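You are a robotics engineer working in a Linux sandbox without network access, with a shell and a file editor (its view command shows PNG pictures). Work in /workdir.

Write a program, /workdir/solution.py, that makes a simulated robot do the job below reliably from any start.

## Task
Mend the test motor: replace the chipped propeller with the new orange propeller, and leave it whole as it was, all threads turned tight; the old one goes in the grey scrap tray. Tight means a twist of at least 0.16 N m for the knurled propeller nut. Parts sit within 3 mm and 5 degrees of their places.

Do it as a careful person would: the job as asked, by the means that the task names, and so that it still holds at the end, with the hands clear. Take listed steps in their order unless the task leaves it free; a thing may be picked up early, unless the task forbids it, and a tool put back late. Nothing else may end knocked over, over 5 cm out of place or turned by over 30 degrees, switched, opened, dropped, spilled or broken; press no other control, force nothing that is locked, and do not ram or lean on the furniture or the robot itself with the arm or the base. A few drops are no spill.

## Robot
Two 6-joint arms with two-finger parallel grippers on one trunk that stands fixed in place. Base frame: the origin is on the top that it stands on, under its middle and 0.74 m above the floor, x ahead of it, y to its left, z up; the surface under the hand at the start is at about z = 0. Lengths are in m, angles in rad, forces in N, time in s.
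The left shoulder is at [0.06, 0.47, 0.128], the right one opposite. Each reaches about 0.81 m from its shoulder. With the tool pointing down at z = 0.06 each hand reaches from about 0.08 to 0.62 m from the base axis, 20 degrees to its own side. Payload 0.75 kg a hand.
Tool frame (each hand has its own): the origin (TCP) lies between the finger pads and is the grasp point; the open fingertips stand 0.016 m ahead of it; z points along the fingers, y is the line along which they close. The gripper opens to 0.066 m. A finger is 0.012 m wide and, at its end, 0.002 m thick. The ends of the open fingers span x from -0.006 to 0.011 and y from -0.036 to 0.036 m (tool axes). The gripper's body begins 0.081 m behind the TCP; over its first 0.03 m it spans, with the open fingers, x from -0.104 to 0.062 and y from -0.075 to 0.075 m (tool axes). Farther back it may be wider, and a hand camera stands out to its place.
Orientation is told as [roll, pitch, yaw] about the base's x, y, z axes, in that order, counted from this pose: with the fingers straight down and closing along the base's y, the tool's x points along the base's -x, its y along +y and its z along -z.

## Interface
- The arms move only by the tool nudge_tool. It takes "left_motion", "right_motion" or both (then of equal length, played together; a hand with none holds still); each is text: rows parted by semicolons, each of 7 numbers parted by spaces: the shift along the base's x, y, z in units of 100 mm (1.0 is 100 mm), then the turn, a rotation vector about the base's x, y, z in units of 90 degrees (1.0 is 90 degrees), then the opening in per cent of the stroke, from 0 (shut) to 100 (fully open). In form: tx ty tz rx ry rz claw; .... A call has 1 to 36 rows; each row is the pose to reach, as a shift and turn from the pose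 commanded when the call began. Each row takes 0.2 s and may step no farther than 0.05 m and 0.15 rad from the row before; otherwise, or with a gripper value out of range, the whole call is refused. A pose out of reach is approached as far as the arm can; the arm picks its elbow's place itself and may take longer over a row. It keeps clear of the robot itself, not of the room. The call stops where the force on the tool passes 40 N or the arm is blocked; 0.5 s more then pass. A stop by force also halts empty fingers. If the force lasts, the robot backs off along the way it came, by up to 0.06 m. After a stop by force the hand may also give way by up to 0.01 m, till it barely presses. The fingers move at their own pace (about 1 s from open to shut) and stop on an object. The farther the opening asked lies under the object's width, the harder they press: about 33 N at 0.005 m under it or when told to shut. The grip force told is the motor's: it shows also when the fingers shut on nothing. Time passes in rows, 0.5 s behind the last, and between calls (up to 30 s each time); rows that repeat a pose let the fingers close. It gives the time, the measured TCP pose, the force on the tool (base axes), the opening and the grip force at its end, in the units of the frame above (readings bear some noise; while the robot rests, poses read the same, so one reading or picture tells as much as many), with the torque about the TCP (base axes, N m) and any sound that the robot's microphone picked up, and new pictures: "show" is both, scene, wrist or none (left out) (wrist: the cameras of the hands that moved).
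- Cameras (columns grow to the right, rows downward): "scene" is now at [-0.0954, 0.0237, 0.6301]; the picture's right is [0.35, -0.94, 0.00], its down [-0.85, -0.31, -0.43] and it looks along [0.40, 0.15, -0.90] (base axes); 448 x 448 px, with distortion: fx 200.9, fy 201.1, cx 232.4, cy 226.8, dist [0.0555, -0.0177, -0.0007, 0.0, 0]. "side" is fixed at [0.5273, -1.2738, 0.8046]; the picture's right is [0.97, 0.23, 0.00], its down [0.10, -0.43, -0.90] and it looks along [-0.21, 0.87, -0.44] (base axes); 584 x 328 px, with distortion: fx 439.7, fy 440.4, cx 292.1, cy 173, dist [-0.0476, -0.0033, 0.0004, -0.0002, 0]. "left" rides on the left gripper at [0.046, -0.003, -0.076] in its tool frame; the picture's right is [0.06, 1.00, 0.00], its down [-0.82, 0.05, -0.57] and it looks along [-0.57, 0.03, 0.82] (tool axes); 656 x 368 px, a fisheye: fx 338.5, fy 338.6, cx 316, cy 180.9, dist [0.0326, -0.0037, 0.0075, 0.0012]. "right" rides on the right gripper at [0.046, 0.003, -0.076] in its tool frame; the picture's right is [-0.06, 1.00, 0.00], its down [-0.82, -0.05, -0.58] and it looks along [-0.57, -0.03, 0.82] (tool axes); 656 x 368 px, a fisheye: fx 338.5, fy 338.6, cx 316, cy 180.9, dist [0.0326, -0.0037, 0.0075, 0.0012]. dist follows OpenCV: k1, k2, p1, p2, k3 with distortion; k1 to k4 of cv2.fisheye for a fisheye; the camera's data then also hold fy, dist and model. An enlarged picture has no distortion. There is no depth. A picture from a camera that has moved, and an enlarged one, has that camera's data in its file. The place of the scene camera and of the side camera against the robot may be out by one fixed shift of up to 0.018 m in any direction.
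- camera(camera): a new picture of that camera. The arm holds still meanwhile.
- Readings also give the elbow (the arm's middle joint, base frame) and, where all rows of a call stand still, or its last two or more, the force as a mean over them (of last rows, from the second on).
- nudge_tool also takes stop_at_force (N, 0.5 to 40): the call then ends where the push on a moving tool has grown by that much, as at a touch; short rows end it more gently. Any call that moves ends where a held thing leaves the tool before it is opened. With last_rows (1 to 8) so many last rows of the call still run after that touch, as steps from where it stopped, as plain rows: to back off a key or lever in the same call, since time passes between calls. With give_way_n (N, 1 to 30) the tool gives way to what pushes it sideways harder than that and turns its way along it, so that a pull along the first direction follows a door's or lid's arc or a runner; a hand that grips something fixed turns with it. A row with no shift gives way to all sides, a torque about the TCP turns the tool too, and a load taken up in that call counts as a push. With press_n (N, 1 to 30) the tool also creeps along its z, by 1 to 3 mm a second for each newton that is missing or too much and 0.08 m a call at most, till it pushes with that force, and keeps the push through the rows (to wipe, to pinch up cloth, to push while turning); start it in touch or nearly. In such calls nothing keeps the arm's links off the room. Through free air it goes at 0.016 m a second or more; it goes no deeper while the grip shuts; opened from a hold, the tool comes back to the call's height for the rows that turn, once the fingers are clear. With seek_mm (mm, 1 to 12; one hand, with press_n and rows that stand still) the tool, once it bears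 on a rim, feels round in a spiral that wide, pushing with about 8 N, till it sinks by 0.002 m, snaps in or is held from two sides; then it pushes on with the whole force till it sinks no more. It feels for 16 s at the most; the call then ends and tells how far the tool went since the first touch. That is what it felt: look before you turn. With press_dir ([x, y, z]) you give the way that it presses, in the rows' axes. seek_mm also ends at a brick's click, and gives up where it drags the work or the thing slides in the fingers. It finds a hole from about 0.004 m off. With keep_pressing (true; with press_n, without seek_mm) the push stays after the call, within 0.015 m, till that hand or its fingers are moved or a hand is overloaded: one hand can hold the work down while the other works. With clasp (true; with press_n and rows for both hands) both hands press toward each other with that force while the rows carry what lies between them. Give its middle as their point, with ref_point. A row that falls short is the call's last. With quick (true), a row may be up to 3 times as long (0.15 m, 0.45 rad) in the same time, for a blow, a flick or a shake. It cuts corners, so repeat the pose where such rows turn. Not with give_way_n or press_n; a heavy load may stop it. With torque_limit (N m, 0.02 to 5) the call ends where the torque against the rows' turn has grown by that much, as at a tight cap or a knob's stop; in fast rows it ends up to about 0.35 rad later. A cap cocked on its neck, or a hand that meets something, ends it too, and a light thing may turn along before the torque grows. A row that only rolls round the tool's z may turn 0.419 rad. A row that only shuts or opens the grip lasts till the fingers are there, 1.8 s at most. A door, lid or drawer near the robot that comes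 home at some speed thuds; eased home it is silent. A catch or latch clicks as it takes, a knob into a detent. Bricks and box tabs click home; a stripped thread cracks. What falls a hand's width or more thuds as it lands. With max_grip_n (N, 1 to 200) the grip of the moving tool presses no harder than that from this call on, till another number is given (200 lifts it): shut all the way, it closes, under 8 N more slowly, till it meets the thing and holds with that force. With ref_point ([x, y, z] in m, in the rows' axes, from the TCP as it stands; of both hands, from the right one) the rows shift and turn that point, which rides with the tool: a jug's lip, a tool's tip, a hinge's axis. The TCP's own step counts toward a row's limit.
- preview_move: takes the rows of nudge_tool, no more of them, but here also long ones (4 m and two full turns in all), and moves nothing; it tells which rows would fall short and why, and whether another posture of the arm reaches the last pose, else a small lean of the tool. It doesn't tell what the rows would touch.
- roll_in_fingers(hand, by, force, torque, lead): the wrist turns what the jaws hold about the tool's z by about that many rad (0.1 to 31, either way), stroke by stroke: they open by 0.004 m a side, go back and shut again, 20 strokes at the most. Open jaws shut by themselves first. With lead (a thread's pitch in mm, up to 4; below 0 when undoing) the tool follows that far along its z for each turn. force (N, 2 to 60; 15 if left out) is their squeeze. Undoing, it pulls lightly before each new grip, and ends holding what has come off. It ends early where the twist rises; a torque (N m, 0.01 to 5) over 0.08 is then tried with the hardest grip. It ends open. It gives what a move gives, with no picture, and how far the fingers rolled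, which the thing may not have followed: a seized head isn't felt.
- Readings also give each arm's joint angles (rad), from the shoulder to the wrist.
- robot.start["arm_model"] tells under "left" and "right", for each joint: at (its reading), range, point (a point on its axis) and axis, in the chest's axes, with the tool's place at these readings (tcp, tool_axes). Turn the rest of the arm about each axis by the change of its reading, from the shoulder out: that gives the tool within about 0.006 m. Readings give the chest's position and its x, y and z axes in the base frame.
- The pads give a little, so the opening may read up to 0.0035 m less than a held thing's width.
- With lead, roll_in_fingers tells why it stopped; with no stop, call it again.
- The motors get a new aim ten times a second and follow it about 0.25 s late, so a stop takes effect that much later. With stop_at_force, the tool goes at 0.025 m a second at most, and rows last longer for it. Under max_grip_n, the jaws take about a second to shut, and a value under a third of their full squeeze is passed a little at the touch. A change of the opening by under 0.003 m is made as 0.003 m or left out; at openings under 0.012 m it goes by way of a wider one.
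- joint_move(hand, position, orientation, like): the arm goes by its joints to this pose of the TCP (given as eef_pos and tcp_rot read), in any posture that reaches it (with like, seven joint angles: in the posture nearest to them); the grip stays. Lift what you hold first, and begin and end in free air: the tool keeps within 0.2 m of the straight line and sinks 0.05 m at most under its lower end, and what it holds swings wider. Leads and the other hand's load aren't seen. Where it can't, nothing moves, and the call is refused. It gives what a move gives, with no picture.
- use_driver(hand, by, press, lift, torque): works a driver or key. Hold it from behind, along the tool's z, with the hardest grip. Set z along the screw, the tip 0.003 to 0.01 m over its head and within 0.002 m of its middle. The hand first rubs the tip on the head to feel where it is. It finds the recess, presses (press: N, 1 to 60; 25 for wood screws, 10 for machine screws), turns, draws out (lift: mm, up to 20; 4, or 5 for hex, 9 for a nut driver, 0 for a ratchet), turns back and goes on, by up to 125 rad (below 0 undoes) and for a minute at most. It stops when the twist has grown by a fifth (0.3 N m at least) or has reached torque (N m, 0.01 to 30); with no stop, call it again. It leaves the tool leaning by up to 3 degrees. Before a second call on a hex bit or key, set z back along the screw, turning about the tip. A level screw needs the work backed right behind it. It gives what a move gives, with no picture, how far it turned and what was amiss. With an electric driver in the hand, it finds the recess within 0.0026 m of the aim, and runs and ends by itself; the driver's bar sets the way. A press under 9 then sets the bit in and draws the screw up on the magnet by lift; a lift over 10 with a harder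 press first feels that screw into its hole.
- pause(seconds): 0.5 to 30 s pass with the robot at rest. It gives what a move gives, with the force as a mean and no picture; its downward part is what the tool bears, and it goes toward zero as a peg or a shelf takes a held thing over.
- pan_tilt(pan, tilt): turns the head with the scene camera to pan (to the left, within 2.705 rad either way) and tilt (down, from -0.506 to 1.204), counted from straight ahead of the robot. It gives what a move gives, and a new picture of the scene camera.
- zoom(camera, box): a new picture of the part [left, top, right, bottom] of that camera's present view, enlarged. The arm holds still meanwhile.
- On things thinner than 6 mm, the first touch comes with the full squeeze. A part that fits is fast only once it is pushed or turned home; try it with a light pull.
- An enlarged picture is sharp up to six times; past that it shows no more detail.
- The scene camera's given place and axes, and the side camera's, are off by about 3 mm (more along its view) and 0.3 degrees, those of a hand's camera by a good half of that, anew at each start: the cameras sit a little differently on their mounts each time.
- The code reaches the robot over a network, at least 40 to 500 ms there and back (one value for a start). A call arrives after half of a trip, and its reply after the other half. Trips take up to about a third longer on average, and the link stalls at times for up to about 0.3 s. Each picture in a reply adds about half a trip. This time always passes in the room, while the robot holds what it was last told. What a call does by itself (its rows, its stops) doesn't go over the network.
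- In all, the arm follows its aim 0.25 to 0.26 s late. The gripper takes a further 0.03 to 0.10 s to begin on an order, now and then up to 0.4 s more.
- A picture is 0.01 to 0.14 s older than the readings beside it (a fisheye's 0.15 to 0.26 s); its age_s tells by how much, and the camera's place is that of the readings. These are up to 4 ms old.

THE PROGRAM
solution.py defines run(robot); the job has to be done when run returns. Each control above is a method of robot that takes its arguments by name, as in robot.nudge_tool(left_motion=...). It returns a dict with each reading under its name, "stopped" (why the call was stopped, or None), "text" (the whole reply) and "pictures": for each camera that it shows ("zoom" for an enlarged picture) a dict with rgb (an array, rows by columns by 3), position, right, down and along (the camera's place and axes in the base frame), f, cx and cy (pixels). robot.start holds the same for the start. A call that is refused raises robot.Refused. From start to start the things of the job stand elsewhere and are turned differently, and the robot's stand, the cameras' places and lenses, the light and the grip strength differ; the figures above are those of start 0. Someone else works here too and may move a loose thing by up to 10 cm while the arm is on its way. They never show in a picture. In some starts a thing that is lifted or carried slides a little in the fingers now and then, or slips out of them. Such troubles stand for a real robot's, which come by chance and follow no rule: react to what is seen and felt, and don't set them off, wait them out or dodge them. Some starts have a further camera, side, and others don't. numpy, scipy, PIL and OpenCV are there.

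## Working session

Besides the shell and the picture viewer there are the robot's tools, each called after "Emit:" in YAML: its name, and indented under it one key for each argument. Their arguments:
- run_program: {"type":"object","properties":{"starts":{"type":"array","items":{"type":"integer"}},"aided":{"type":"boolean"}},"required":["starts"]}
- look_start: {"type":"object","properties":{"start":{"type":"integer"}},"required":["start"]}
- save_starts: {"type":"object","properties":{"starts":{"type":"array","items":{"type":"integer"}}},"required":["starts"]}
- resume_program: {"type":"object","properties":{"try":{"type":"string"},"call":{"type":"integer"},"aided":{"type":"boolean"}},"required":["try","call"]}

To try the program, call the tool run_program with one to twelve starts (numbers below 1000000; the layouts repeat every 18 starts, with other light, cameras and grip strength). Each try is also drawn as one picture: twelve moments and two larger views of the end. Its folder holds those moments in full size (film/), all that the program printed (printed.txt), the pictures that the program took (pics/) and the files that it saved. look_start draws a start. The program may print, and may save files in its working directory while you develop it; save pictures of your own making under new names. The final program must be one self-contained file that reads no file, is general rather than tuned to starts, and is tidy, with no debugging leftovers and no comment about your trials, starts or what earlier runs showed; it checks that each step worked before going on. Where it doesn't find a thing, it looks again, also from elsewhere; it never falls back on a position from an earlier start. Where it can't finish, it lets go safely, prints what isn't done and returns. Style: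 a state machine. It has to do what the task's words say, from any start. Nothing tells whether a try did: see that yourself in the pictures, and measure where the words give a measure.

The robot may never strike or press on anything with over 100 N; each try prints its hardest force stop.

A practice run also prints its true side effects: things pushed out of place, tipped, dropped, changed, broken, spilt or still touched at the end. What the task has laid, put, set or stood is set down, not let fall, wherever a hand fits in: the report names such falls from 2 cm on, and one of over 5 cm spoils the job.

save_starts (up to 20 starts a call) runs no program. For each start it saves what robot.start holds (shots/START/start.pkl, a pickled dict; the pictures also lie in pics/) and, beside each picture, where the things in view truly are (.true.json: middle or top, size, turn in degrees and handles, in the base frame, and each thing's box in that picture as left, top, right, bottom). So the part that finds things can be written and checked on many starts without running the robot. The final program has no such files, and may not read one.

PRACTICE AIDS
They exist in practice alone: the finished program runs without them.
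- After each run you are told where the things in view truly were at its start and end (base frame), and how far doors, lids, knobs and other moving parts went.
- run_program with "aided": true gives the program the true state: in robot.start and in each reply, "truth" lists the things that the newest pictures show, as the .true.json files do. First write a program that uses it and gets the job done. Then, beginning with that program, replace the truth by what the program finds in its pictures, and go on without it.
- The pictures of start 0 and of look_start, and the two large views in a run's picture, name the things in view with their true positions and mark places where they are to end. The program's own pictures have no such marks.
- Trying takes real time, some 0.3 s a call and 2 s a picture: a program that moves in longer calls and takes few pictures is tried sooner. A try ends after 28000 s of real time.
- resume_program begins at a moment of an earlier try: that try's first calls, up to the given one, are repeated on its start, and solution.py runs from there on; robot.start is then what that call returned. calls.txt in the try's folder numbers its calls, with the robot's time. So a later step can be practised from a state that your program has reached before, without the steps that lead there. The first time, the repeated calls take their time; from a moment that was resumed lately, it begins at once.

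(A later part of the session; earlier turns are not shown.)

```bash
cd /workdir; ls; ls dev runs; wc -l dev/*.py; cat dev/base.py dev/cam.py
```

```text
dev
pics
runs
shots
solution.py
start0
dev:
005_start0.npy
005_start4.npy
a2.py
a3.py
a4.py
a5.py
base.py
cam.py
e1.py
e2.py
e3.py
e4.py
e5.py
e6.py
e7.py
e8.py
e9.py
edges.py
grid.py
hand.py
mont.py
off.py

runs:
002_start0
003_start0
004_start0
005_start0
005_start4
006_start4
007_start0
007_start21
007_start4
008_start0
008_start4
009_start0
010_start0
011_start0
012_start4
013_start4
   24 dev/a2.py
    8 dev/a3.py
   17 dev/a4.py
   19 dev/a5.py
   66 dev/base.py
   40 dev/cam.py
   23 dev/e1.py
   25 dev/e2.py
   23 dev/e3.py
   25 dev/e4.py
    9 dev/e5.py
   14 dev/e6.py
   15 dev/e7.py
   23 dev/e8.py
   17 dev/e9.py
   38 dev/edges.py
   94 dev/grid.py
   47 dev/hand.py
   15 dev/mont.py
    7 dev/off.py
  549 total
import math, pickle, time
import numpy as np, cv2
from scipy.spatial.transform import Rotation as Rot
np.set_printoptions(precision=4, suppress=True, linewidth=200)
DOWN=np.diag([-1.,1.,-1.])
def rot_of(rpy): return Rot.from_euler('xyz',rpy).as_matrix()@DOWN
def rpy_of(R): return Rot.from_matrix(R@DOWN).as_euler('xyz')
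def rotvec(R): return Rot.from_matrix(R).as_rotvec()
def expm(v): return Rot.from_rotvec(v).as_matrix()
LOG=[]
class Arm:
    def __init__(s,robot,side='left'):
        s.robot=robot; s.side=side; s.r=robot.start; s.claw=100; s.cp=s.p; s.cR=s.R
    def take(s,r,tag=''):
        if s.side+'_eef_pos' in r: s.r=r
        LOG.append((tag,r)); return r
    @property
    def p(s): return np.array(s.r[s.side+'_eef_pos'])
    @property
    def R(s): return rot_of(s.r[s.side+'_tcp_rot'])
    def say(s,tag=''):
        r=s.r; k=s.side
        print(f"{tag:14s} t={r['time_s']:.1f} p={s.p} rpy={np.array(r[k+'_tcp_rot'])} F={r[k+'_force']} T={r[k+'_wrist_torque']} w={r[k+'_gripper_width']} g={r[k+'_grip_force']} stop={r['stopped']}")
    def rows(s,rows,**kw):
        t=';'.join(' '.join(f'{x:.5f}' for x in [*(np.array(d)*10),*(np.array(w)/(math.pi/2)),c]) for d,w,c in rows)
        r=s.robot.nudge_tool(**{s.side+'_motion':t},**kw)
        s.cp=s.cp+np.array(rows[-1][0]); s.cR=expm(rows[-1][1])@s.cR
        r['cp']=s.cp; r['cR']=s.cR; r['side']=s.side
        return s.take(r,'move')
    def shift(s,d=(0,0,0),w=(0,0,0),claw=None,step=0.02,hold=0,**kw):
        if claw is not None: s.claw=claw
        d=np.array(d,float); w=np.array(w,float)
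        n=min(36-hold,max(1,math.ceil(max(np.linalg.norm(d)/step,np.linalg.norm(w)/0.12))))
        return s.rows([(d*i/n,w*i/n,s.claw) for i in range(1,n+1)]+[(d,w,s.claw)]*hold,**kw)
    def goto(s,p,R,it=1,**kw):
        for i in range(it):
            r=s.shift(np.array(p)-s.p,rotvec(R@s.R.T),**kw)
        return r
    def pic(s,tag='',cam=None):
        r=s.robot.camera(camera=cam or s.side); LOG.append((tag,dict(r,arm=s.r))); return r
    def zoom(s,box,tag='',cam=None):
        r=s.robot.zoom(camera=cam or s.side,box=[int(b) for b in box]); LOG.append((tag,dict(r,arm=s.r))); return r
def thing(r,name):
    t=r['truth']
    if isinstance(t,dict): t=t.get('things',t)
    for o in t:
        if o['name']==name: return o
def save():
    pickle.dump(LOG,open('log.pkl','wb'))

def fk(model,q):
    """TCP place, axes and Jacobian (chest axes) from the joint readings."""
    R=np.eye(3); t=np.zeros(3); pts=[]; axs=[]
    for k in (0,1,3,4,5,6):
        a=np.array(model['axis'][k]); a/=np.linalg.norm(a); p=np.array(model['point'][k])
        pts.append(R@p+t); axs.append(R@a)
        Q=expm(a*(q[k]-model['at'][k])); t=t+R@(p-Q@p); R=R@Q
    tcp=R@np.array(model['tcp'])+t
    J=np.array([np.r_[np.cross(a,tcp-p),a] for p,a in zip(pts,axs)]).T
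    return tcp,R@np.array(model['tool_axes']).T,J
IDX=[0,1,3,4,5,6]
def ik(m,q,p,R):
    q=np.array(q,float)
    for i in range(6):
        t,Q,J=fk(m,q); q[IDX]+=np.linalg.solve(J,np.r_[p-t,rotvec(R@Q.T)])
    return q
class View:
    """A picture with its camera model and pose."""
    def __init__(s,pic):
        s.rgb=np.asarray(pic['rgb']); s.h,s.w=s.rgb.shape[:2]
        s.pos=np.array(pic['position'],float)
        M=np.column_stack([pic['right'],pic['down'],pic['along']]).astype(float)
        u,_,vt=np.linalg.svd(M); s.R=u@vt
        s.f=np.array([pic['f'],pic.get('fy',pic['f'])],float); s.c=np.array([pic['cx'],pic['cy']],float)
        s.model=pic.get('model'); s.dist=np.array(pic.get('dist',np.zeros(5)),float)
    def pixels(s,Q):
        x,y,z=Q[...,0],Q[...,1],Q[...,2]
        if s.model=='fisheye':
            r=np.hypot(x,y)+1e-12; t=np.arctan2(r,z); t2=t*t; k=s.dist
            g=t*(1+t2*(k[0]+t2*(k[1]+t2*(k[2]+t2*k[3]))))/r
            u,v=x*g,y*g
        else:
            z=np.maximum(z,1e-4); u,v=x/z,y/z
            if s.model:
                k1,k2,p1,p2,k3=s.dist; r2=np.minimum(u*u+v*v,3.0); g=1+r2*(k1+r2*(k2+r2*k3))
                u,v=u*g+2*p1*u*v+p2*(r2+2*u*u),v*g+p1*(r2+2*v*v)+2*p2*u*v
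        return np.stack([u,v],-1)*s.f+s.c
    def project(s,P): return s.pixels((np.asarray(P,float)-s.pos)@s.R)
    def rays_cam(s,uv):
        n=(np.asarray(uv,float)-s.c)/s.f
        if s.model=='fisheye':
            d=np.linalg.norm(n,axis=-1)+1e-12; t=d.copy(); k=s.dist
            for _ in range(8):
                t2=t*t; t=d/(1+t2*(k[0]+t2*(k[1]+t2*(k[2]+t2*k[3]))))
            return np.concatenate([n*(np.sin(t)/d)[...,None],np.cos(t)[...,None]],-1)
        q=np.concatenate([n,np.ones(n.shape[:-1]+(1,))],-1)
        if s.model:
            for _ in range(12): q[...,:2]+=n-(s.pixels(q)-s.c)/s.f
        return q/np.linalg.norm(q,axis=-1,keepdims=True)
    def rays(s,uv): return s.rays_cam(uv)@s.R.T
    def on_plane(s,uv,z=0.):
        d=s.rays(uv); return s.pos+d*((z-s.pos[2])/np.minimum(d[...,2],-1e-6))[...,None]
    def ortho(s,x0,x1,y0,y1,res,z=0.,img=None):
        X,Y=np.meshgrid(np.arange(x0,x1,res),np.arange(y0,y1,res),indexing='ij')
        uv=s.project(np.stack([X,Y,np.full_like(X,z)],-1)).astype(np.float32)
        return cv2.remap(s.rgb if img is None else img,uv[...,0],uv[...,1],cv2.INTER_LINEAR)
```

```bash
cd /workdir; cat dev/grid.py dev/edges.py dev/hand.py dev/off.py dev/mont.py
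```

```text
MINOR, MAJOR = 0.01, 0.05
def green_mask(rgb):
    b=cv2.GaussianBlur(rgb.astype(np.float32),(0,0),1.2)+2
    return (b[...,1]>1.17*b[...,0])&(b[...,1]>1.0*b[...,2])&(b[...,2]>0.5*b[...,1])&(b[...,1]>25)
def line_response(rgb,sigma=4.):
    m=cv2.erode(green_mask(rgb).astype(np.uint8),np.ones((5,5),np.uint8)).astype(np.float32)
    g=rgb.astype(np.float32).sum(2)+10
    base=cv2.GaussianBlur(g*m,(0,0),sigma)/(cv2.GaussianBlur(m,(0,0),sigma)+1e-4)
    return np.clip(g/(base+1e-3)-1,-0.15,0.25)*m,m
def moved(view,x):
    """view pose changed by shift x[:3] and turn x[3:] (base axes)."""
    return view.pos+x[:3],expm(x[3:])@view.R
def hit(pos,R,rays,z=0.):
    d=rays@R.T; return pos[:2]+d[:,:2]*((z-pos[2])/d[:,2])[:,None]
def robust_fit(res,x0,scale,prior,iters=8,start=None):
    x=np.array(x0 if start is None else start,float); n=len(x)
    for it in range(iters):
        r=res(x); J=np.column_stack([(res(x+1e-5*e)-r)/1e-5 for e in np.eye(n)])
        s=scale*max(1.,4./(1+it))
        w=1/(1+(r/s)**2)**2
        H=(J*w[:,None]).T@J/scale**2+np.diag(1/np.asarray(prior)**2)
        x-=np.linalg.solve(H,(J*w[:,None]).T@r/scale**2+(x-x0)/np.asarray(prior)**2)
    return x,res(x),np.linalg.inv(H)
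def grid_patches(view,resp,mask,inside,size,reach):
    res=0.001; n=int(size/res)
    c=view.pos[:2]+view.R[:2,2]*view.pos[2]*0.6 if reach[0] is None else reach[0]
    x0,y0=np.round((c-reach[1])/res)*res; span=2*reach[1]
    both=view.ortho(x0,x0+span,y0,y0+span,res,img=np.dstack([resp,mask]))
    X,Y=np.meshgrid(x0+res*np.arange(both.shape[0]),y0+res*np.arange(both.shape[1]),indexing='ij')
    if inside is not None: both*=inside(X,Y)[...,None]
    win=np.outer(np.hanning(n+2)[1:-1],np.hanning(n+2)[1:-1])
    out=[]
    for i in range(0,both.shape[0]-n,n//2):
        for j in range(0,both.shape[1]-n,n//2):
            w=both[i:i+n,j:j+n,1]*win; t=w.sum()
            if t>0.45*win.sum():
                xs,ys=X[i:i+n,0],Y[0,j:j+n]
                p=both[i:i+n,j:j+n,0]*win; p=p-w*p.sum()/t
                out.append((np.array([w.sum(1)@xs/t,w.sum(0)@ys/t]),xs,ys,p/t))
    return out
def grid_pose(view,phase=None,inside=None,reach=(None,0.24),sigma=4.,verbose=False):
    resp,mask=line_response(view.rgb,sigma)
    pos0=view.pos.copy()
    F=np.arange(-24,24.1,1.)
    for rnd in range(2):
        obs=[]
        for c,xs,ys,p in grid_patches(view,resp,mask,inside,0.056,reach):
            for ax in (0,1):
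                fx,fy=F+100*(ax==0),F+100*(ax==1)
                A=np.abs(np.exp(-2j*np.pi*np.outer(fx,xs-c[0]))@p@np.exp(-2j*np.pi*np.outer(ys-c[1],fy)))
                i,j=np.unravel_index(A.argmax(),A.shape)
                if 0<i<len(F)-1 and 0<j<len(F)-1 and A[i,j]>0.002:
                    di=0.5*(A[i-1,j]-A[i+1,j])/(A[i-1,j]-2*A[i,j]+A[i+1,j]); dj=0.5*(A[i,j-1]-A[i,j+1])/(A[i,j-1]-2*A[i,j]+A[i,j+1])
                    obs.append((c[0],c[1],ax,fx[i]+di,fy[j]+dj,A[i,j]))
        if len(obs)<8: return None
        o=np.array(obs); ax=o[:,2].astype(int); k=np.arange(len(o)); e=0.002
        P=np.column_stack([o[:,:2],0*k])
        rays=[(P+d-view.pos)@view.R for d in ([0,0,0],[e,0,0],[0,e,0])]
        def res(x):
            pos,R=moved(view,np.r_[0,0,x]); a,b,c=(hit(pos,R,r)[k,ax] for r in rays)
            return np.r_[(b-a)/e*100-o[:,3],(c-a)/e*100-o[:,4]]
        x,r,C=robust_fit(res,np.zeros(4),1.5,[0.015,0.1,0.1,0.1])
        view.pos,view.R=moved(view,np.r_[0,0,x])
        if verbose: print('freq',len(o),x,np.median(np.abs(r)),np.sqrt(np.diag(C)))
    for rnd in range(3):
        obs=[]
        for c,xs,ys,p in grid_patches(view,resp,mask,inside,0.036,reach):
            obs.append((c[0],c[1],0,p.sum(1)@np.exp(2j*np.pi*xs/MINOR)))
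            obs.append((c[0],c[1],1,p.sum(0)@np.exp(2j*np.pi*ys/MINOR)))
        if len(obs)<12: return None
        o=np.array(obs); z=o[:,3]; o=o[:,:3].real; ax=o[:,2].astype(int); k=np.arange(len(o))
        rays=(np.column_stack([o[:,:2],0*k])-view.pos)@view.R
        amp=np.minimum(np.abs(z)/np.median(np.abs(z)),1.3)
        mean=np.array([np.angle((z/np.abs(z)*amp)[ax==a].sum()) for a in (0,1)])*MINOR/2/np.pi
        off=np.angle(z)*MINOR/2/np.pi-mean[ax]
        def res(x):
            pos,R=moved(view,x); d=hit(pos,R,rays)[k,ax]-o[k,ax]+off
            return ((d+MINOR/2)%MINOR-MINOR/2)*amp
        x,r,C=robust_fit(res,np.zeros(6),0.0004,[0.02,0.02,0.01,0.05,0.05,0.05])
        view.pos,view.R=moved(view,x); view.pos[:2]-=mean
        if verbose: print('phase',len(o),x,np.median(np.abs(r)),np.sqrt(np.diag(C)))
    good=np.mean(np.abs(r)<0.0008*amp)
    score=np.zeros((2,5)); cnt=np.zeros((2,5))
    for c,xs,ys,p in grid_patches(view,resp,mask,inside,0.036,reach):
        for a,(t,q) in enumerate(((xs,p.sum(1)),(ys,p.sum(0)))):
            n=np.round(t/MINOR); near=np.abs(t/MINOR-n)<0.16
            np.add.at(score[a],(n[near]%5).astype(int),q[near])
    view.pos[:2]-=score.argmax(1)*MINOR
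    s=np.sort(score,1)
    info=dict(n=len(o),good=good,med=np.median(np.abs(r)),sd=np.sqrt(np.diag(C)),major=(s[:,-1]/np.maximum(s[:,-2],1e-9)).min())
    if phase is not None: view.pos[:2]+=phase
    info['phase']=(pos0[:2]-view.pos[:2]+MAJOR/2)%MAJOR-MAJOR/2
    view.pos[:2]+=np.round((pos0[:2]-view.pos[:2])/MAJOR)*MAJOR
    return info
def sample(img,uv):
    uv=np.asarray(uv,np.float32)
    return cv2.remap(img,uv[...,0],uv[...,1],cv2.INTER_LINEAR,borderMode=cv2.BORDER_REPLICATE)
def edge_profile(img,uv,nrm,reach):
    t=np.arange(-reach-1,reach+1.01,0.5)
    s=sample(img,uv[:,None]+t[None,:,None]*nrm[:,None])
    return t[2:-2],(s[:,4:]-s[:,:-4])
def fit_edges(view,img,model,x0,prior,reach=(6,3,2),keep=None,signed=False,floor=6.):
    """model(x) -> pixels, unit normals."""
    x=np.array(x0,float)
    for rch in reach:
        uv,nrm=model(x)
        t,g=edge_profile(img,uv,nrm,rch)
        g=g if signed else (np.linalg.norm(g,axis=-1) if g.ndim==3 else np.abs(g))
        k=np.clip((g*np.exp(-0.5*(t/rch/1.2)**2)).argmax(1),1,len(t)-2); i=np.arange(len(k))
        a,b,c=g[i,k-1],g[i,k],g[i,k+1]
        ok=(b>floor)&(b>=a)&(b>=c)&(uv[:,0]>rch)&(uv[:,0]<view.w-rch-1)&(uv[:,1]>rch)&(uv[:,1]<view.h-rch-1)
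        if keep is not None: ok&=keep(uv,nrm)
        if ok.sum()<8: return None
        at=(uv+(t[k]+0.25*(a-c)/np.minimum(a-2*b+c,-1e-6))[:,None]*nrm)[ok]; n=nrm[ok]
        dx,r,C=robust_fit(lambda d:((model(x0+d)[0][ok]-at)*n).sum(1),np.zeros(len(x)),max(0.7,rch/4),prior,start=x-x0)
        x=x0+dx
    return x,dict(inl=int((np.abs(r)<1.2).sum()),n=int(ok.sum()),sd=np.sqrt(np.diag(C)),med=float(np.median(np.abs(r))),at=at)
def outline(view,P,T):
    uv=view.project(P); d=view.project(P+T*1e-4)-uv; d/=np.linalg.norm(d,axis=1,keepdims=True)+1e-12
    return uv,np.column_stack([d[:,1],-d[:,0]])
def square(view,c,yaw,half,z,n=40):
    t=np.linspace(-0.92,0.92,n)*half; P=[];T=[]
    for k in range(4):
        a=yaw+k*math.pi/2; e=np.array([math.cos(a),math.sin(a),0]); f=np.array([-e[1],e[0],0])
        P.append(np.r_[c,z]+e*half+t[:,None]*f); T.append(np.tile(f,(n,1)))
    return outline(view,np.vstack(P),np.vstack(T))
def circle(view,c,r,z,n=72):
    a=np.arange(n)*2*math.pi/n
    return outline(view,np.r_[c,z]+r*np.column_stack([np.cos(a),np.sin(a),0*a]),np.column_stack([-np.sin(a),np.cos(a),0*a]))
def draw(im,uv,col=(255,0,255),k=1):
    for u in uv*k+(k-1)/2:
        if np.all(np.abs(u)<5000): cv2.circle(im,(int(round(u[0])),int(round(u[1]))),0 if k==1 else 1,col,-1)
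class Hand(Arm):
    def __init__(s,robot,side='left'):
        Arm.__init__(s,robot,side)
        s.m=robot.start['arm_model'][side]
        s.dp=np.zeros(3); s.dR=np.eye(3)   # true = dR @ R, p + dp
        v=View(robot.start['pictures'][side]) if side in robot.start['pictures'] and robot.start['time_s']==0 else None
        s.cam_p=s.R.T@(v.pos-s.p) if v else np.array([0.0463,-0.0035,-0.075]); s.cam_R=s.R.T@v.R if v else CAMR
    @property
    def J(s): return fk(s.m,s.r[s.side+'_joint angles'])[2]
    @property
    def tp(s): return s.p+s.dp
    @property
    def tR(s): return s.dR@s.R
    def fix(s,tag='fix'):
        r=s.pic(tag); v=View(r['pictures'][s.side]); p0,R0=v.pos.copy(),v.R.copy()
        tcp=p0-R0@s.cam_R.T@s.cam_p
        v.R=s.dR@R0; v.pos=tcp+s.dp+v.R@s.cam_R.T@s.cam_p
        i=grid_pose(v,inside=lambda X,Y:Y>-0.16)
        if i is None or i['good']<0.7: print('NO FIX',i); return v
        s.dR=v.R@R0.T; s.dp=v.pos-v.R@s.cam_R.T@s.cam_p-tcp
        r['true']=(v.pos,v.R)
        print(f'  fix {tag}',np.round(s.dp*1000,1),np.round(np.degrees(rotvec(s.dR)),2),i['n'],round(i['good'],2),round(i['major'],1),'tcp',s.tp,'rpy',np.round(np.degrees(rpy_of(s.tR)),1))
        return v
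    def settle(s,p,R,tol=0.0007,ztol=0.0015,atol=0.015,tries=8,verbose=False,step=0.015,**kw):
        for i in range(tries):
            d=np.array(p)-s.tp; w=rotvec(R@s.tR.T)
            if verbose: print('   ',i,np.round(d*1000,1),np.round(w*1000))
            if np.linalg.norm(d[:2])<tol and abs(d[2])<ztol and np.linalg.norm(w)<atol: break
            s.shift(d,w,step=min(step,max(np.linalg.norm(d)/4,1e-4)),**kw)
        return i
    def line(s,p,R,step=0.004,gain=0.6,ztol=0.001,most=40,verbose=False,**kw):
        """straight up or down in short calls, steering sideways on the way"""
        for i in range(most):
            d=np.array(p)-s.tp; w=rotvec(R@s.tR.T)
            if verbose: print('   ',i,np.round(d*1000,1),np.round(w*1000),s.r[s.side+'_force'],s.r[s.side+'_gripper_width'],s.r['stopped'])
            if abs(d[2])<ztol: break
            s.shift([d[0]*gain,d[1]*gain,np.clip(d[2],-step,step)],w*gain*0.5,step=step/3,**kw)
            if s.r['stopped']: print(s.r['stopped']); break
    def grip(s,claw,**kw):
        s.claw=claw
        return s.rows([([0,0,0],[0,0,0],claw)],**kw)
CAMR=np.array([[0.0586,-0.8170,-0.5737],[0.9983,0.0476,0.0343],[-0.0006,-0.5747,0.8183]])
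def tr(L,*names,cam='scene'):
    r=L.robot.camera(camera=cam)
    print('   TRUE',[(o['name'][:12],o['centre'],o['yaw'],o['tilt']) for o in r['truth'] if any(n in o['name'] for n in names)])
def extra(r): 
    print('   TXT',[l for l in r['text'].split('\n') if not l.startswith(('left_','right_','chest','head','time_s','left joints'))])
exec(open('/workdir/dev/base.py').read()); exec(open('/workdir/dev/cam.py').read())
import json,glob,sys
from mont import mont
def load(f):
    d=json.load(open(f[:-4]+'.json')); d['rgb']=cv2.imread(f)[:,:,::-1].copy(); return View(d)
exec(open('/workdir/dev/grid.py').read())
exec(open('/workdir/dev/edges.py').read())
import sys,cv2,numpy as np
def mont(files,cols=2,out='/workdir/pics/m.png',h=None,label=True):
    ims=[]
    for f in files:
        im=cv2.imread(f) if isinstance(f,str) else f[:,:,::-1].copy()
        if h: im=cv2.resize(im,None,fx=h/im.shape[0],fy=h/im.shape[0],interpolation=cv2.INTER_AREA if h<im.shape[0] else cv2.INTER_CUBIC)
        if label and isinstance(f,str): cv2.putText(im,f.split('/')[-1][:-4],(4,14),0,0.5,(0,255,255),1)
        ims.append(im)
    H=max(i.shape[0] for i in ims); W=max(i.shape[1] for i in ims)
    rows=(len(ims)+cols-1)//cols
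    g=np.zeros((rows*H,cols*W,3),np.uint8)
    for k,i in enumerate(ims): g[k//cols*H:k//cols*H+i.shape[0],k%cols*W:k%cols*W+i.shape[1]]=i
    cv2.imwrite(out,g)
if __name__=='__main__':
    mont(sys.argv[3:],int(sys.argv[1]),h=int(sys.argv[2]) or None)
```

View /workdir/start0/pics/000_scene.png

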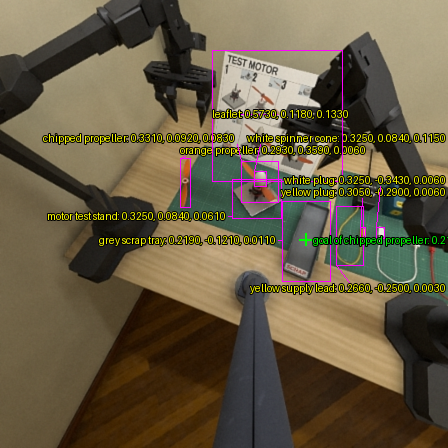

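View /workdir/start0/pics/000_left.png

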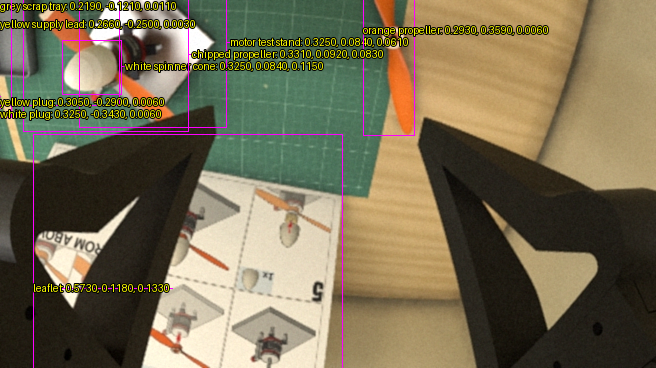

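```bash
cd /workdir; for f in e5 e6 e7 e8 e9; do echo "## $f"; cat dev/$f.py; done; tail -20 runs/011_start0/calls.txt | cut -c1-200; ls runs/011_start0 runs/011_start0/pics
```

```text
## e5
def run(robot):
    L=Hand(robot); Rr=Arm(robot,'right')
    st=thing(robot.start,'motor test stand'); c=np.array(st['centre']); yaw=math.radians(st['yaw'])
    Rr.goto([0.25,-0.35,0.28],rot_of([0,0,0]))
    R=rot_of([0,0,-1.0])
    rng=np.random.default_rng(0)
    L.settle([c[0],c[1],0.2],R,tol=0.003,atol=0.02)
    for k in range(4):
        print(k); L.settle(np.array([c[0],c[1],0.175])+rng.uniform(-1,1,3)*0.008,R,verbose=True,tol=0.0004)
## e6
def run(robot):
    L=Hand(robot); Rr=Arm(robot,'right')
    st=thing(robot.start,'motor test stand'); c=np.array(st['centre']); yaw=math.radians(st['yaw'])
    Rr.goto([0.25,-0.35,0.28],rot_of([0,0,0]))
    R=rot_of([0,0,-1.0])
    L.settle([0.3,0.3,0.2],R,tol=0.003,atol=0.02)
    L.settle([0.33,0.25,0.12],R,tol=0.003,atol=0.02)
    p0=L.p; q0=np.array(L.r['left_joint angles'])
    def show(tag):
        r=L.r; tau=L.J.T@np.r_[r['left_force'],r['left_wrist_torque']]
        print(f"{tag:8s} {r['time_s']:5.1f}",np.round((L.p-p0)*1000,1),np.round((np.array(r['left_joint angles'])-q0)[IDX]*1000).astype(int),np.round(tau[:5],1))
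    for name,d,n,k in (('zero',[0,0,0],3,3),('x.01',[1e-5,0,0],1,6),('x.01n',[1e-5,0,0],4,6),('x.2',[2e-4,0,0],1,16),('z-.3',[0,0,-3e-4],1,16),('y.3n',[0,3e-4,0],4,12)):
        for i in range(k):
            L.rows([(np.array(d)*(j+1)/n,[0,0,0],100) for j in range(n)]); show(name)
## e7
def run(robot):
    L=Hand(robot); Rr=Arm(robot,'right')
    c=np.array([0.3415,0.0791]); yaw=math.radians(-129.6)
    Rr.goto([0.25,-0.35,0.28],rot_of([0,0,0]))
    R=rot_of([0,0,yaw])
    L.fix()
    L.settle([*c,0.21],R,tol=0.003,ztol=0.005,atol=0.03); L.fix()
    L.settle([*c,0.17],R,verbose=True); L.fix()
    L.line([*c,0.105],R,step=0.008,verbose=True); L.settle([*c,0.105],R,verbose=True); L.fix()
    L.grip(0,max_grip_n=15); L.say('grip'); L.fix()
    L.zoom([156,0,476,240])
    L.line([*c,0.15],R,step=0.004,verbose=True,most=12); L.say('pull'); print(L.r['text']); L.fix()
    print([o for o in L.pic(cam='scene')['truth'] if 'spinner' in o['name'] or 'nut' in o['name'] or 'stand' in o['name'] or 'washer' in o['name']])
    robot.zoom(camera="side", box=[278,160,375,215])
    save()
## e8
def run(robot):
    L=Hand(robot); Rr=Arm(robot,'right')
    c=np.array([0.3415,0.0791]); yaw=math.radians(-129.6)
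    R=rot_of([0,0,yaw]); R1=rot_of([0,0,-1.0])
    L.claw=0; L.dp=np.array([18.4,3.9,3.1])*1e-3; L.dR=expm(np.radians([-0.56,3.51,3.8]))
    L.settle([*c,0.17],R,tol=0.003,ztol=0.005,atol=0.03)
    P=[0.41,0.24]
    L.settle([*P,0.17],R1,tol=0.003,ztol=0.005,atol=0.03); 
    L.settle([*P,0.05],R1,tol=0.003,ztol=0.003,atol=0.03); L.fix()
    L.line([*P,0.016],R1,step=0.005,verbose=True,most=10)
    L.grip(100); L.say('rel'); L.fix()
    L.settle([*P,0.16],R1,tol=0.003,ztol=0.005,atol=0.03)
    L.settle([*c,0.16],R1,tol=0.002,ztol=0.005,atol=0.03); L.fix('nutview')
    L.zoom([256,20,376,140]); robot.zoom(camera="side", box=[305,165,350,200])
    L.line([*c,0.111],R1,step=0.008); L.fix()
    L.line([*c,0.111],R1,step=0.002,verbose=True)
    L.grip(60); L.fix()
    tr(L,'nut','washer','chipped','spinner','stand')
    for i in range(3):
        r=L.take(robot.roll_in_fingers(hand='left',by=-6.28,force=30,lead=-1.25)); L.say('roll'); extra(r)
        tr(L,'nut','washer','chipped','stand'); L.fix()
        robot.zoom(camera="side", box=[305,165,350,200])
    save()
## e9
def run(robot):
    L=Hand(robot)
    R=rot_of([0,0,-1.0])
    L.settle([0.431,0.086,0.2],R,tol=0.003,atol=0.02,ztol=0.005,tries=3)
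    t=np.array([0.384,0.371,0]); t/=np.linalg.norm(t)
    def seq(name,ds,n=1,hold=0,w=False):
        o=[]
        for d in ds:
            L.rows([((0*t if w else t*d*(j+1)/n),(L.R[:,2]*d*(j+1)/n if w else [0,0,0]),100) for j in range(n)]+[(t*d,[0,0,0],100)]*hold)
            o.append(np.r_[np.array(L.r['left_joint angles'])[[0,1,3]]*1000,L.p[2]*1000])
        o=np.array(o); print(name)
        for k in (0,2): print('  ',' '.join(f'{x:4.0f}' for x in o[:,k]))
    seq('zero',[0]*8)
    for st in (0.02,0.05,0.09,0.14,0.19,0.3,0.6):
        seq(f'{st} x10',[st*1e-2,-st*1e-2]*5,n=10)
    for st in (0.15,0.25,0.45):
        seq(f'{st} x1',[st*1e-3]*8+[-st*1e-3]*8,n=1)
80 126.0 s nudge_tool
81 127.6 s nudge_tool
82 129.2 s nudge_tool
83 130.1 s nudge_tool
84 130.4 s camera
85 132.8 s nudge_tool
86 133.0 s camera
87 133.7 s camera
88 195.6 s roll_in_fingers
89 195.8 s camera
90 196.2 s camera
91 196.8 s zoom
92 236.5 s roll_in_fingers
93 236.7 s camera
94 237.1 s camera
95 237.8 s zoom
96 298.4 s roll_in_fingers
97 298.6 s camera
98 299.0 s camera
99 299.7 s zoom
runs/011_start0:
calls.txt
film
film.png
log.pkl
pics
printed.txt
solution.py

runs/011_start0/pics:
071_left.json
071_left.png
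086_left.json
086_left.png
094_left.json
094_left.png
095_zoom.json
095_zoom.png
096_zoom.json
096_zoom.png
105_left.json
105_left.png
108_left.json
108_left.png
109_scene.json
109_scene.png
112_scene.json
112_scene.png
113_left.json
113_left.png
114_zoom.json
114_zoom.png
117_scene.json
117_scene.png
118_left.json
118_left.png
119_zoom.json
119_zoom.png
122_scene.json
122_scene.png
123_left.json
123_left.png
124_zoom.json
124_zoom.png
```

```bash
cd /workdir; cut -c1-260 runs/011_start0/printed.txt | tail -40; cat shots/0/pics/000_scene.true.json | head -c 3000
```

```text
  fix fix [14.7  2.3  4.2] [-1.78  2.8   5.33] 172 0.94 3.4 tcp [0.4065 0.239  0.0505] rpy [ -0.3  -1.2 -55.6]
    0 [  3.5   1.  -34.5] [ 21.   7. -29.] [-6.9, 5.9, 0.5] 0.0381 None
    1 [  2.6   1.4 -31.6] [ 20.   6. -17.] [-2.9, 1.8, 2.6] 0.0381 None
    2 [  1.    1.  -27.2] [ 14.  11. -12.] [-0.2, 0.1, 4.4] 0.0381 None
    3 [  0.4  -0.  -21.6] [ 10.   4. -14.] [-3.5, 1.9, 1.2] 0.0382 None
    4 [ -0.9   0.9 -18.1] [12.  7. -9.] [-0.8, 0.6, 3.9] 0.0381 None
    5 [ -1.4  -0.5 -11.9] [ 1.  2. -2.] [-1.5, 0.8, 2.7] 0.0381 None
    6 [-1.8  0.9 -7.6] [ 1.  2. -2.] [-0.1, 0.6, 3.6] 0.0381 None
    7 [-0.6  0.3 -4.5] [ 2.  5. -0.] [2.8, -2.1, 12.1] 0.0381 None
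    8 [-0.5  0.3 -4.4] [ 3.  6. -0.] [-1.4, 1.6, 19.7] 0.0381 None
    9 [-0.5  0.3 -4.4] [ 5.  7. -0.] [-2.8, 2.2, 28.2] 0.0381 None
rel            t=107.0 p=[0.4066 0.244  0.0172] rpy=[ 0.084 -0.024 -1.099] F=[3.2, 9.9, 26.7] T=[-0.21, 0.89, -0.13] w=0.0645 g=0.1 stop=None
  fix fix [15.3  3.7  4.5] [-1.73  2.68  5.58] 168 0.93 2.6 tcp [0.4219 0.2477 0.0217] rpy [  1.6  -1.5 -57.3]
  fix nutview [15.5  3.5  3.2] [-0.59  3.37  3.79] 286 0.95 3.2 tcp [0.3403 0.0782 0.1566] rpy [  0.1   1.4 -59.3]
  fix fix [16.1  4.1  3. ] [-0.58  3.38  4.33] 280 0.96 3.5 tcp [0.3426 0.0805 0.1109] rpy [  0.1   0.  -56.7]
    0 [-1.1 -1.4  0.1] [ -2.   1. -11.] [-1.3, 1.8, 2.2] 0.066 None
  fix fix [16.1  4.1  3. ] [-0.6   3.39  4.3 ] 262 0.95 3.5 tcp [0.3425 0.0806 0.1101] rpy [ -0.    0.1 -56.7]
   TRUE [('motor test s', [0.325, 0.084, 0.061], -130.0, 0), ('thick washer', [0.325, 0.084, 0.093], -130.0, 0), ('knurled prop', [0.325, 0.084, 0.104], -130.0, 0), ('white spinne', [0.396, 0.246, 0.024], -58.0, 0), ('chipped prop', [0.331, 0.092, 0.083], -130
roll           t=195.6 p=[0.3236 0.0771 0.1053] rpy=[ 0.005 -0.056  0.4  ] F=[1.7, -3.7, 1.6] T=[0.28, 0.09, 0.02] w=0.058 g=0.4 stop=None
   TXT ['fingers rolled: -4.154', 'strokes: 6']
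   TRUE [('motor test s', [0.324, 0.084, 0.061], -130.0, 0), ('thick washer', [0.325, 0.084, 0.093], -74.0, 0), ('knurled prop', [0.324, 0.084, 0.105], 107.0, 0), ('chipped prop', [0.324, 0.094, 0.083], -83.0, 0)]
  fix fix [15.6  0.9  3.5] [-0.55  3.29  4.25] 304 0.97 3.9 tcp [0.3392 0.078  0.1088] rpy [ 1.2  0.  27.1]
roll           t=236.5 p=[0.3241 0.0788 0.106 ] rpy=[-0.019 -0.047  1.023] F=[0.1, 0.2, 1.2] T=[0.16, 0.23, 0.0] w=0.0567 g=0.0 stop=None
   TXT ['fingers rolled: -6.283', 'strokes: 3']
   TRUE [('motor test s', [0.324, 0.085, 0.061], -129.0, 0), ('thick washer', [0.324, 0.084, 0.093], -79.0, 0), ('knurled prop', [0.324, 0.085, 0.106], 104.0, 0), ('chipped prop', [0.334, 0.084, 0.083], 176.0, 0)]
  fix fix [16.9 -0.1  3.2] [-0.53  3.32  4.25] 254 0.95 3.8 tcp [0.341  0.0787 0.1092] rpy [ 1.5 -0.6 62.8]
roll           t=298.4 p=[0.3246 0.0784 0.1073] rpy=[-0.01  -0.051  0.982] F=[1.2, -2.7, 0.9] T=[0.25, 0.12, 0.01] w=0.0556 g=0.1 stop=None
   TXT ['fingers rolled: -6.283', 'strokes: 5']
   TRUE [('motor test s', [0.324, 0.084, 0.061], -129.0, 0), ('thick washer', [0.324, 0.085, 0.093], -141.0, 0), ('knurled prop', [0.324, 0.084, 0.108], 105.0, 0), ('chipped prop', [0.333, 0.089, 0.083], -156.0, 0)]
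  fix fix [16.9  0.1  3.2] [-0.52  3.3   4.24] 248 0.97 3.8 tcp [0.3415 0.0785 0.1105] rpy [ 2.  -0.7 60.4]
{"time_s": 0.0, "things": [{"name": "motor test stand", "centre": [0.325, 0.084, 0.061], "size": [0.13, 0.13, 0.122], "yaw": -130.0, "tilt": 0, "foot_top_z": [0.0, 0.122], "box": [232, 179, 281, 218]}, {"name": "orange propeller", "centre": [0.293, 0.359, 0.006], "size": [0.229, 0.025, 0.012], "yaw": -160.0, "tilt": 0, "foot_top_z": [0.0, 0.012], "box": [180, 158, 190, 207]}, {"name": "white spinner cone", "centre": [0.325, 0.084, 0.115], "size": [0.039, 0.039, 0.048], "yaw": -130.0, "tilt": 0, "foot_top_z": [0.091, 0.139], "box": [254, 171, 266, 186]}, {"name": "chipped propeller", "centre": [0.331, 0.092, 0.083], "size": [0.204, 0.025, 0.012], "yaw": -130.0, "tilt": 0, "foot_top_z": [0.077, 0.089], "box": [241, 161, 278, 202]}, {"name": "scrap", "top": [0.219, -0.121, 0.004], "size": [0.079, 0.264], "yaw": -94.0}, {"name": "grey scrap tray", "centre": [0.219, -0.121, 0.011], "size": [0.085, 0.27, 0.022], "yaw": -94.0, "tilt": 0, "foot_top_z": [0.0, 0.022], "box": [282, 201, 330, 281]}, {"name": "yellow supply lead", "centre": [0.266, -0.25, 0.003], "corners": [[0.193, -0.229, 0.002], [0.188, -0.275, 0.002], [0.398, -0.26, 0.015], [0.398, -0.26, 0.015]], "top_z": 0.015, "box": [336, 206, 363, 265]}, {"name": "leaflet", "centre": [0.573, 0.118, 0.133], "size": [0.42, 0.193, 0.265], "yaw": -95.0, "tilt": 0, "foot_top_z": [0.0, 0.265], "box": [212, 50, 342, 181]}, {"name": "yellow plug", "centre": [0.305, -0.29, 0.006], "size": [0.014, 0.012, 0.045], "yaw": -90.0, "tilt": 90, "foot_top_z": [0.0, 0.012], "box": [360, 227, 365, 238]}, {"name": "white plug", "centre": [0.325, -0.343, 0.006], "size": [0.017, 0.012, 0.043], "yaw": -90.0, "tilt": 90, "foot_top_z": [0.0, 0.012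], "box": [376, 227, 384, 238]}]}
```

```bash
cd /workdir/runs/011_start0/pics; python3 /workdir/dev/mont.py 3 368 094_left.png 095_zoom.png 096_zoom.png 108_left.png 123_left.png 124_zoom.png
```

```text
(no output)
```

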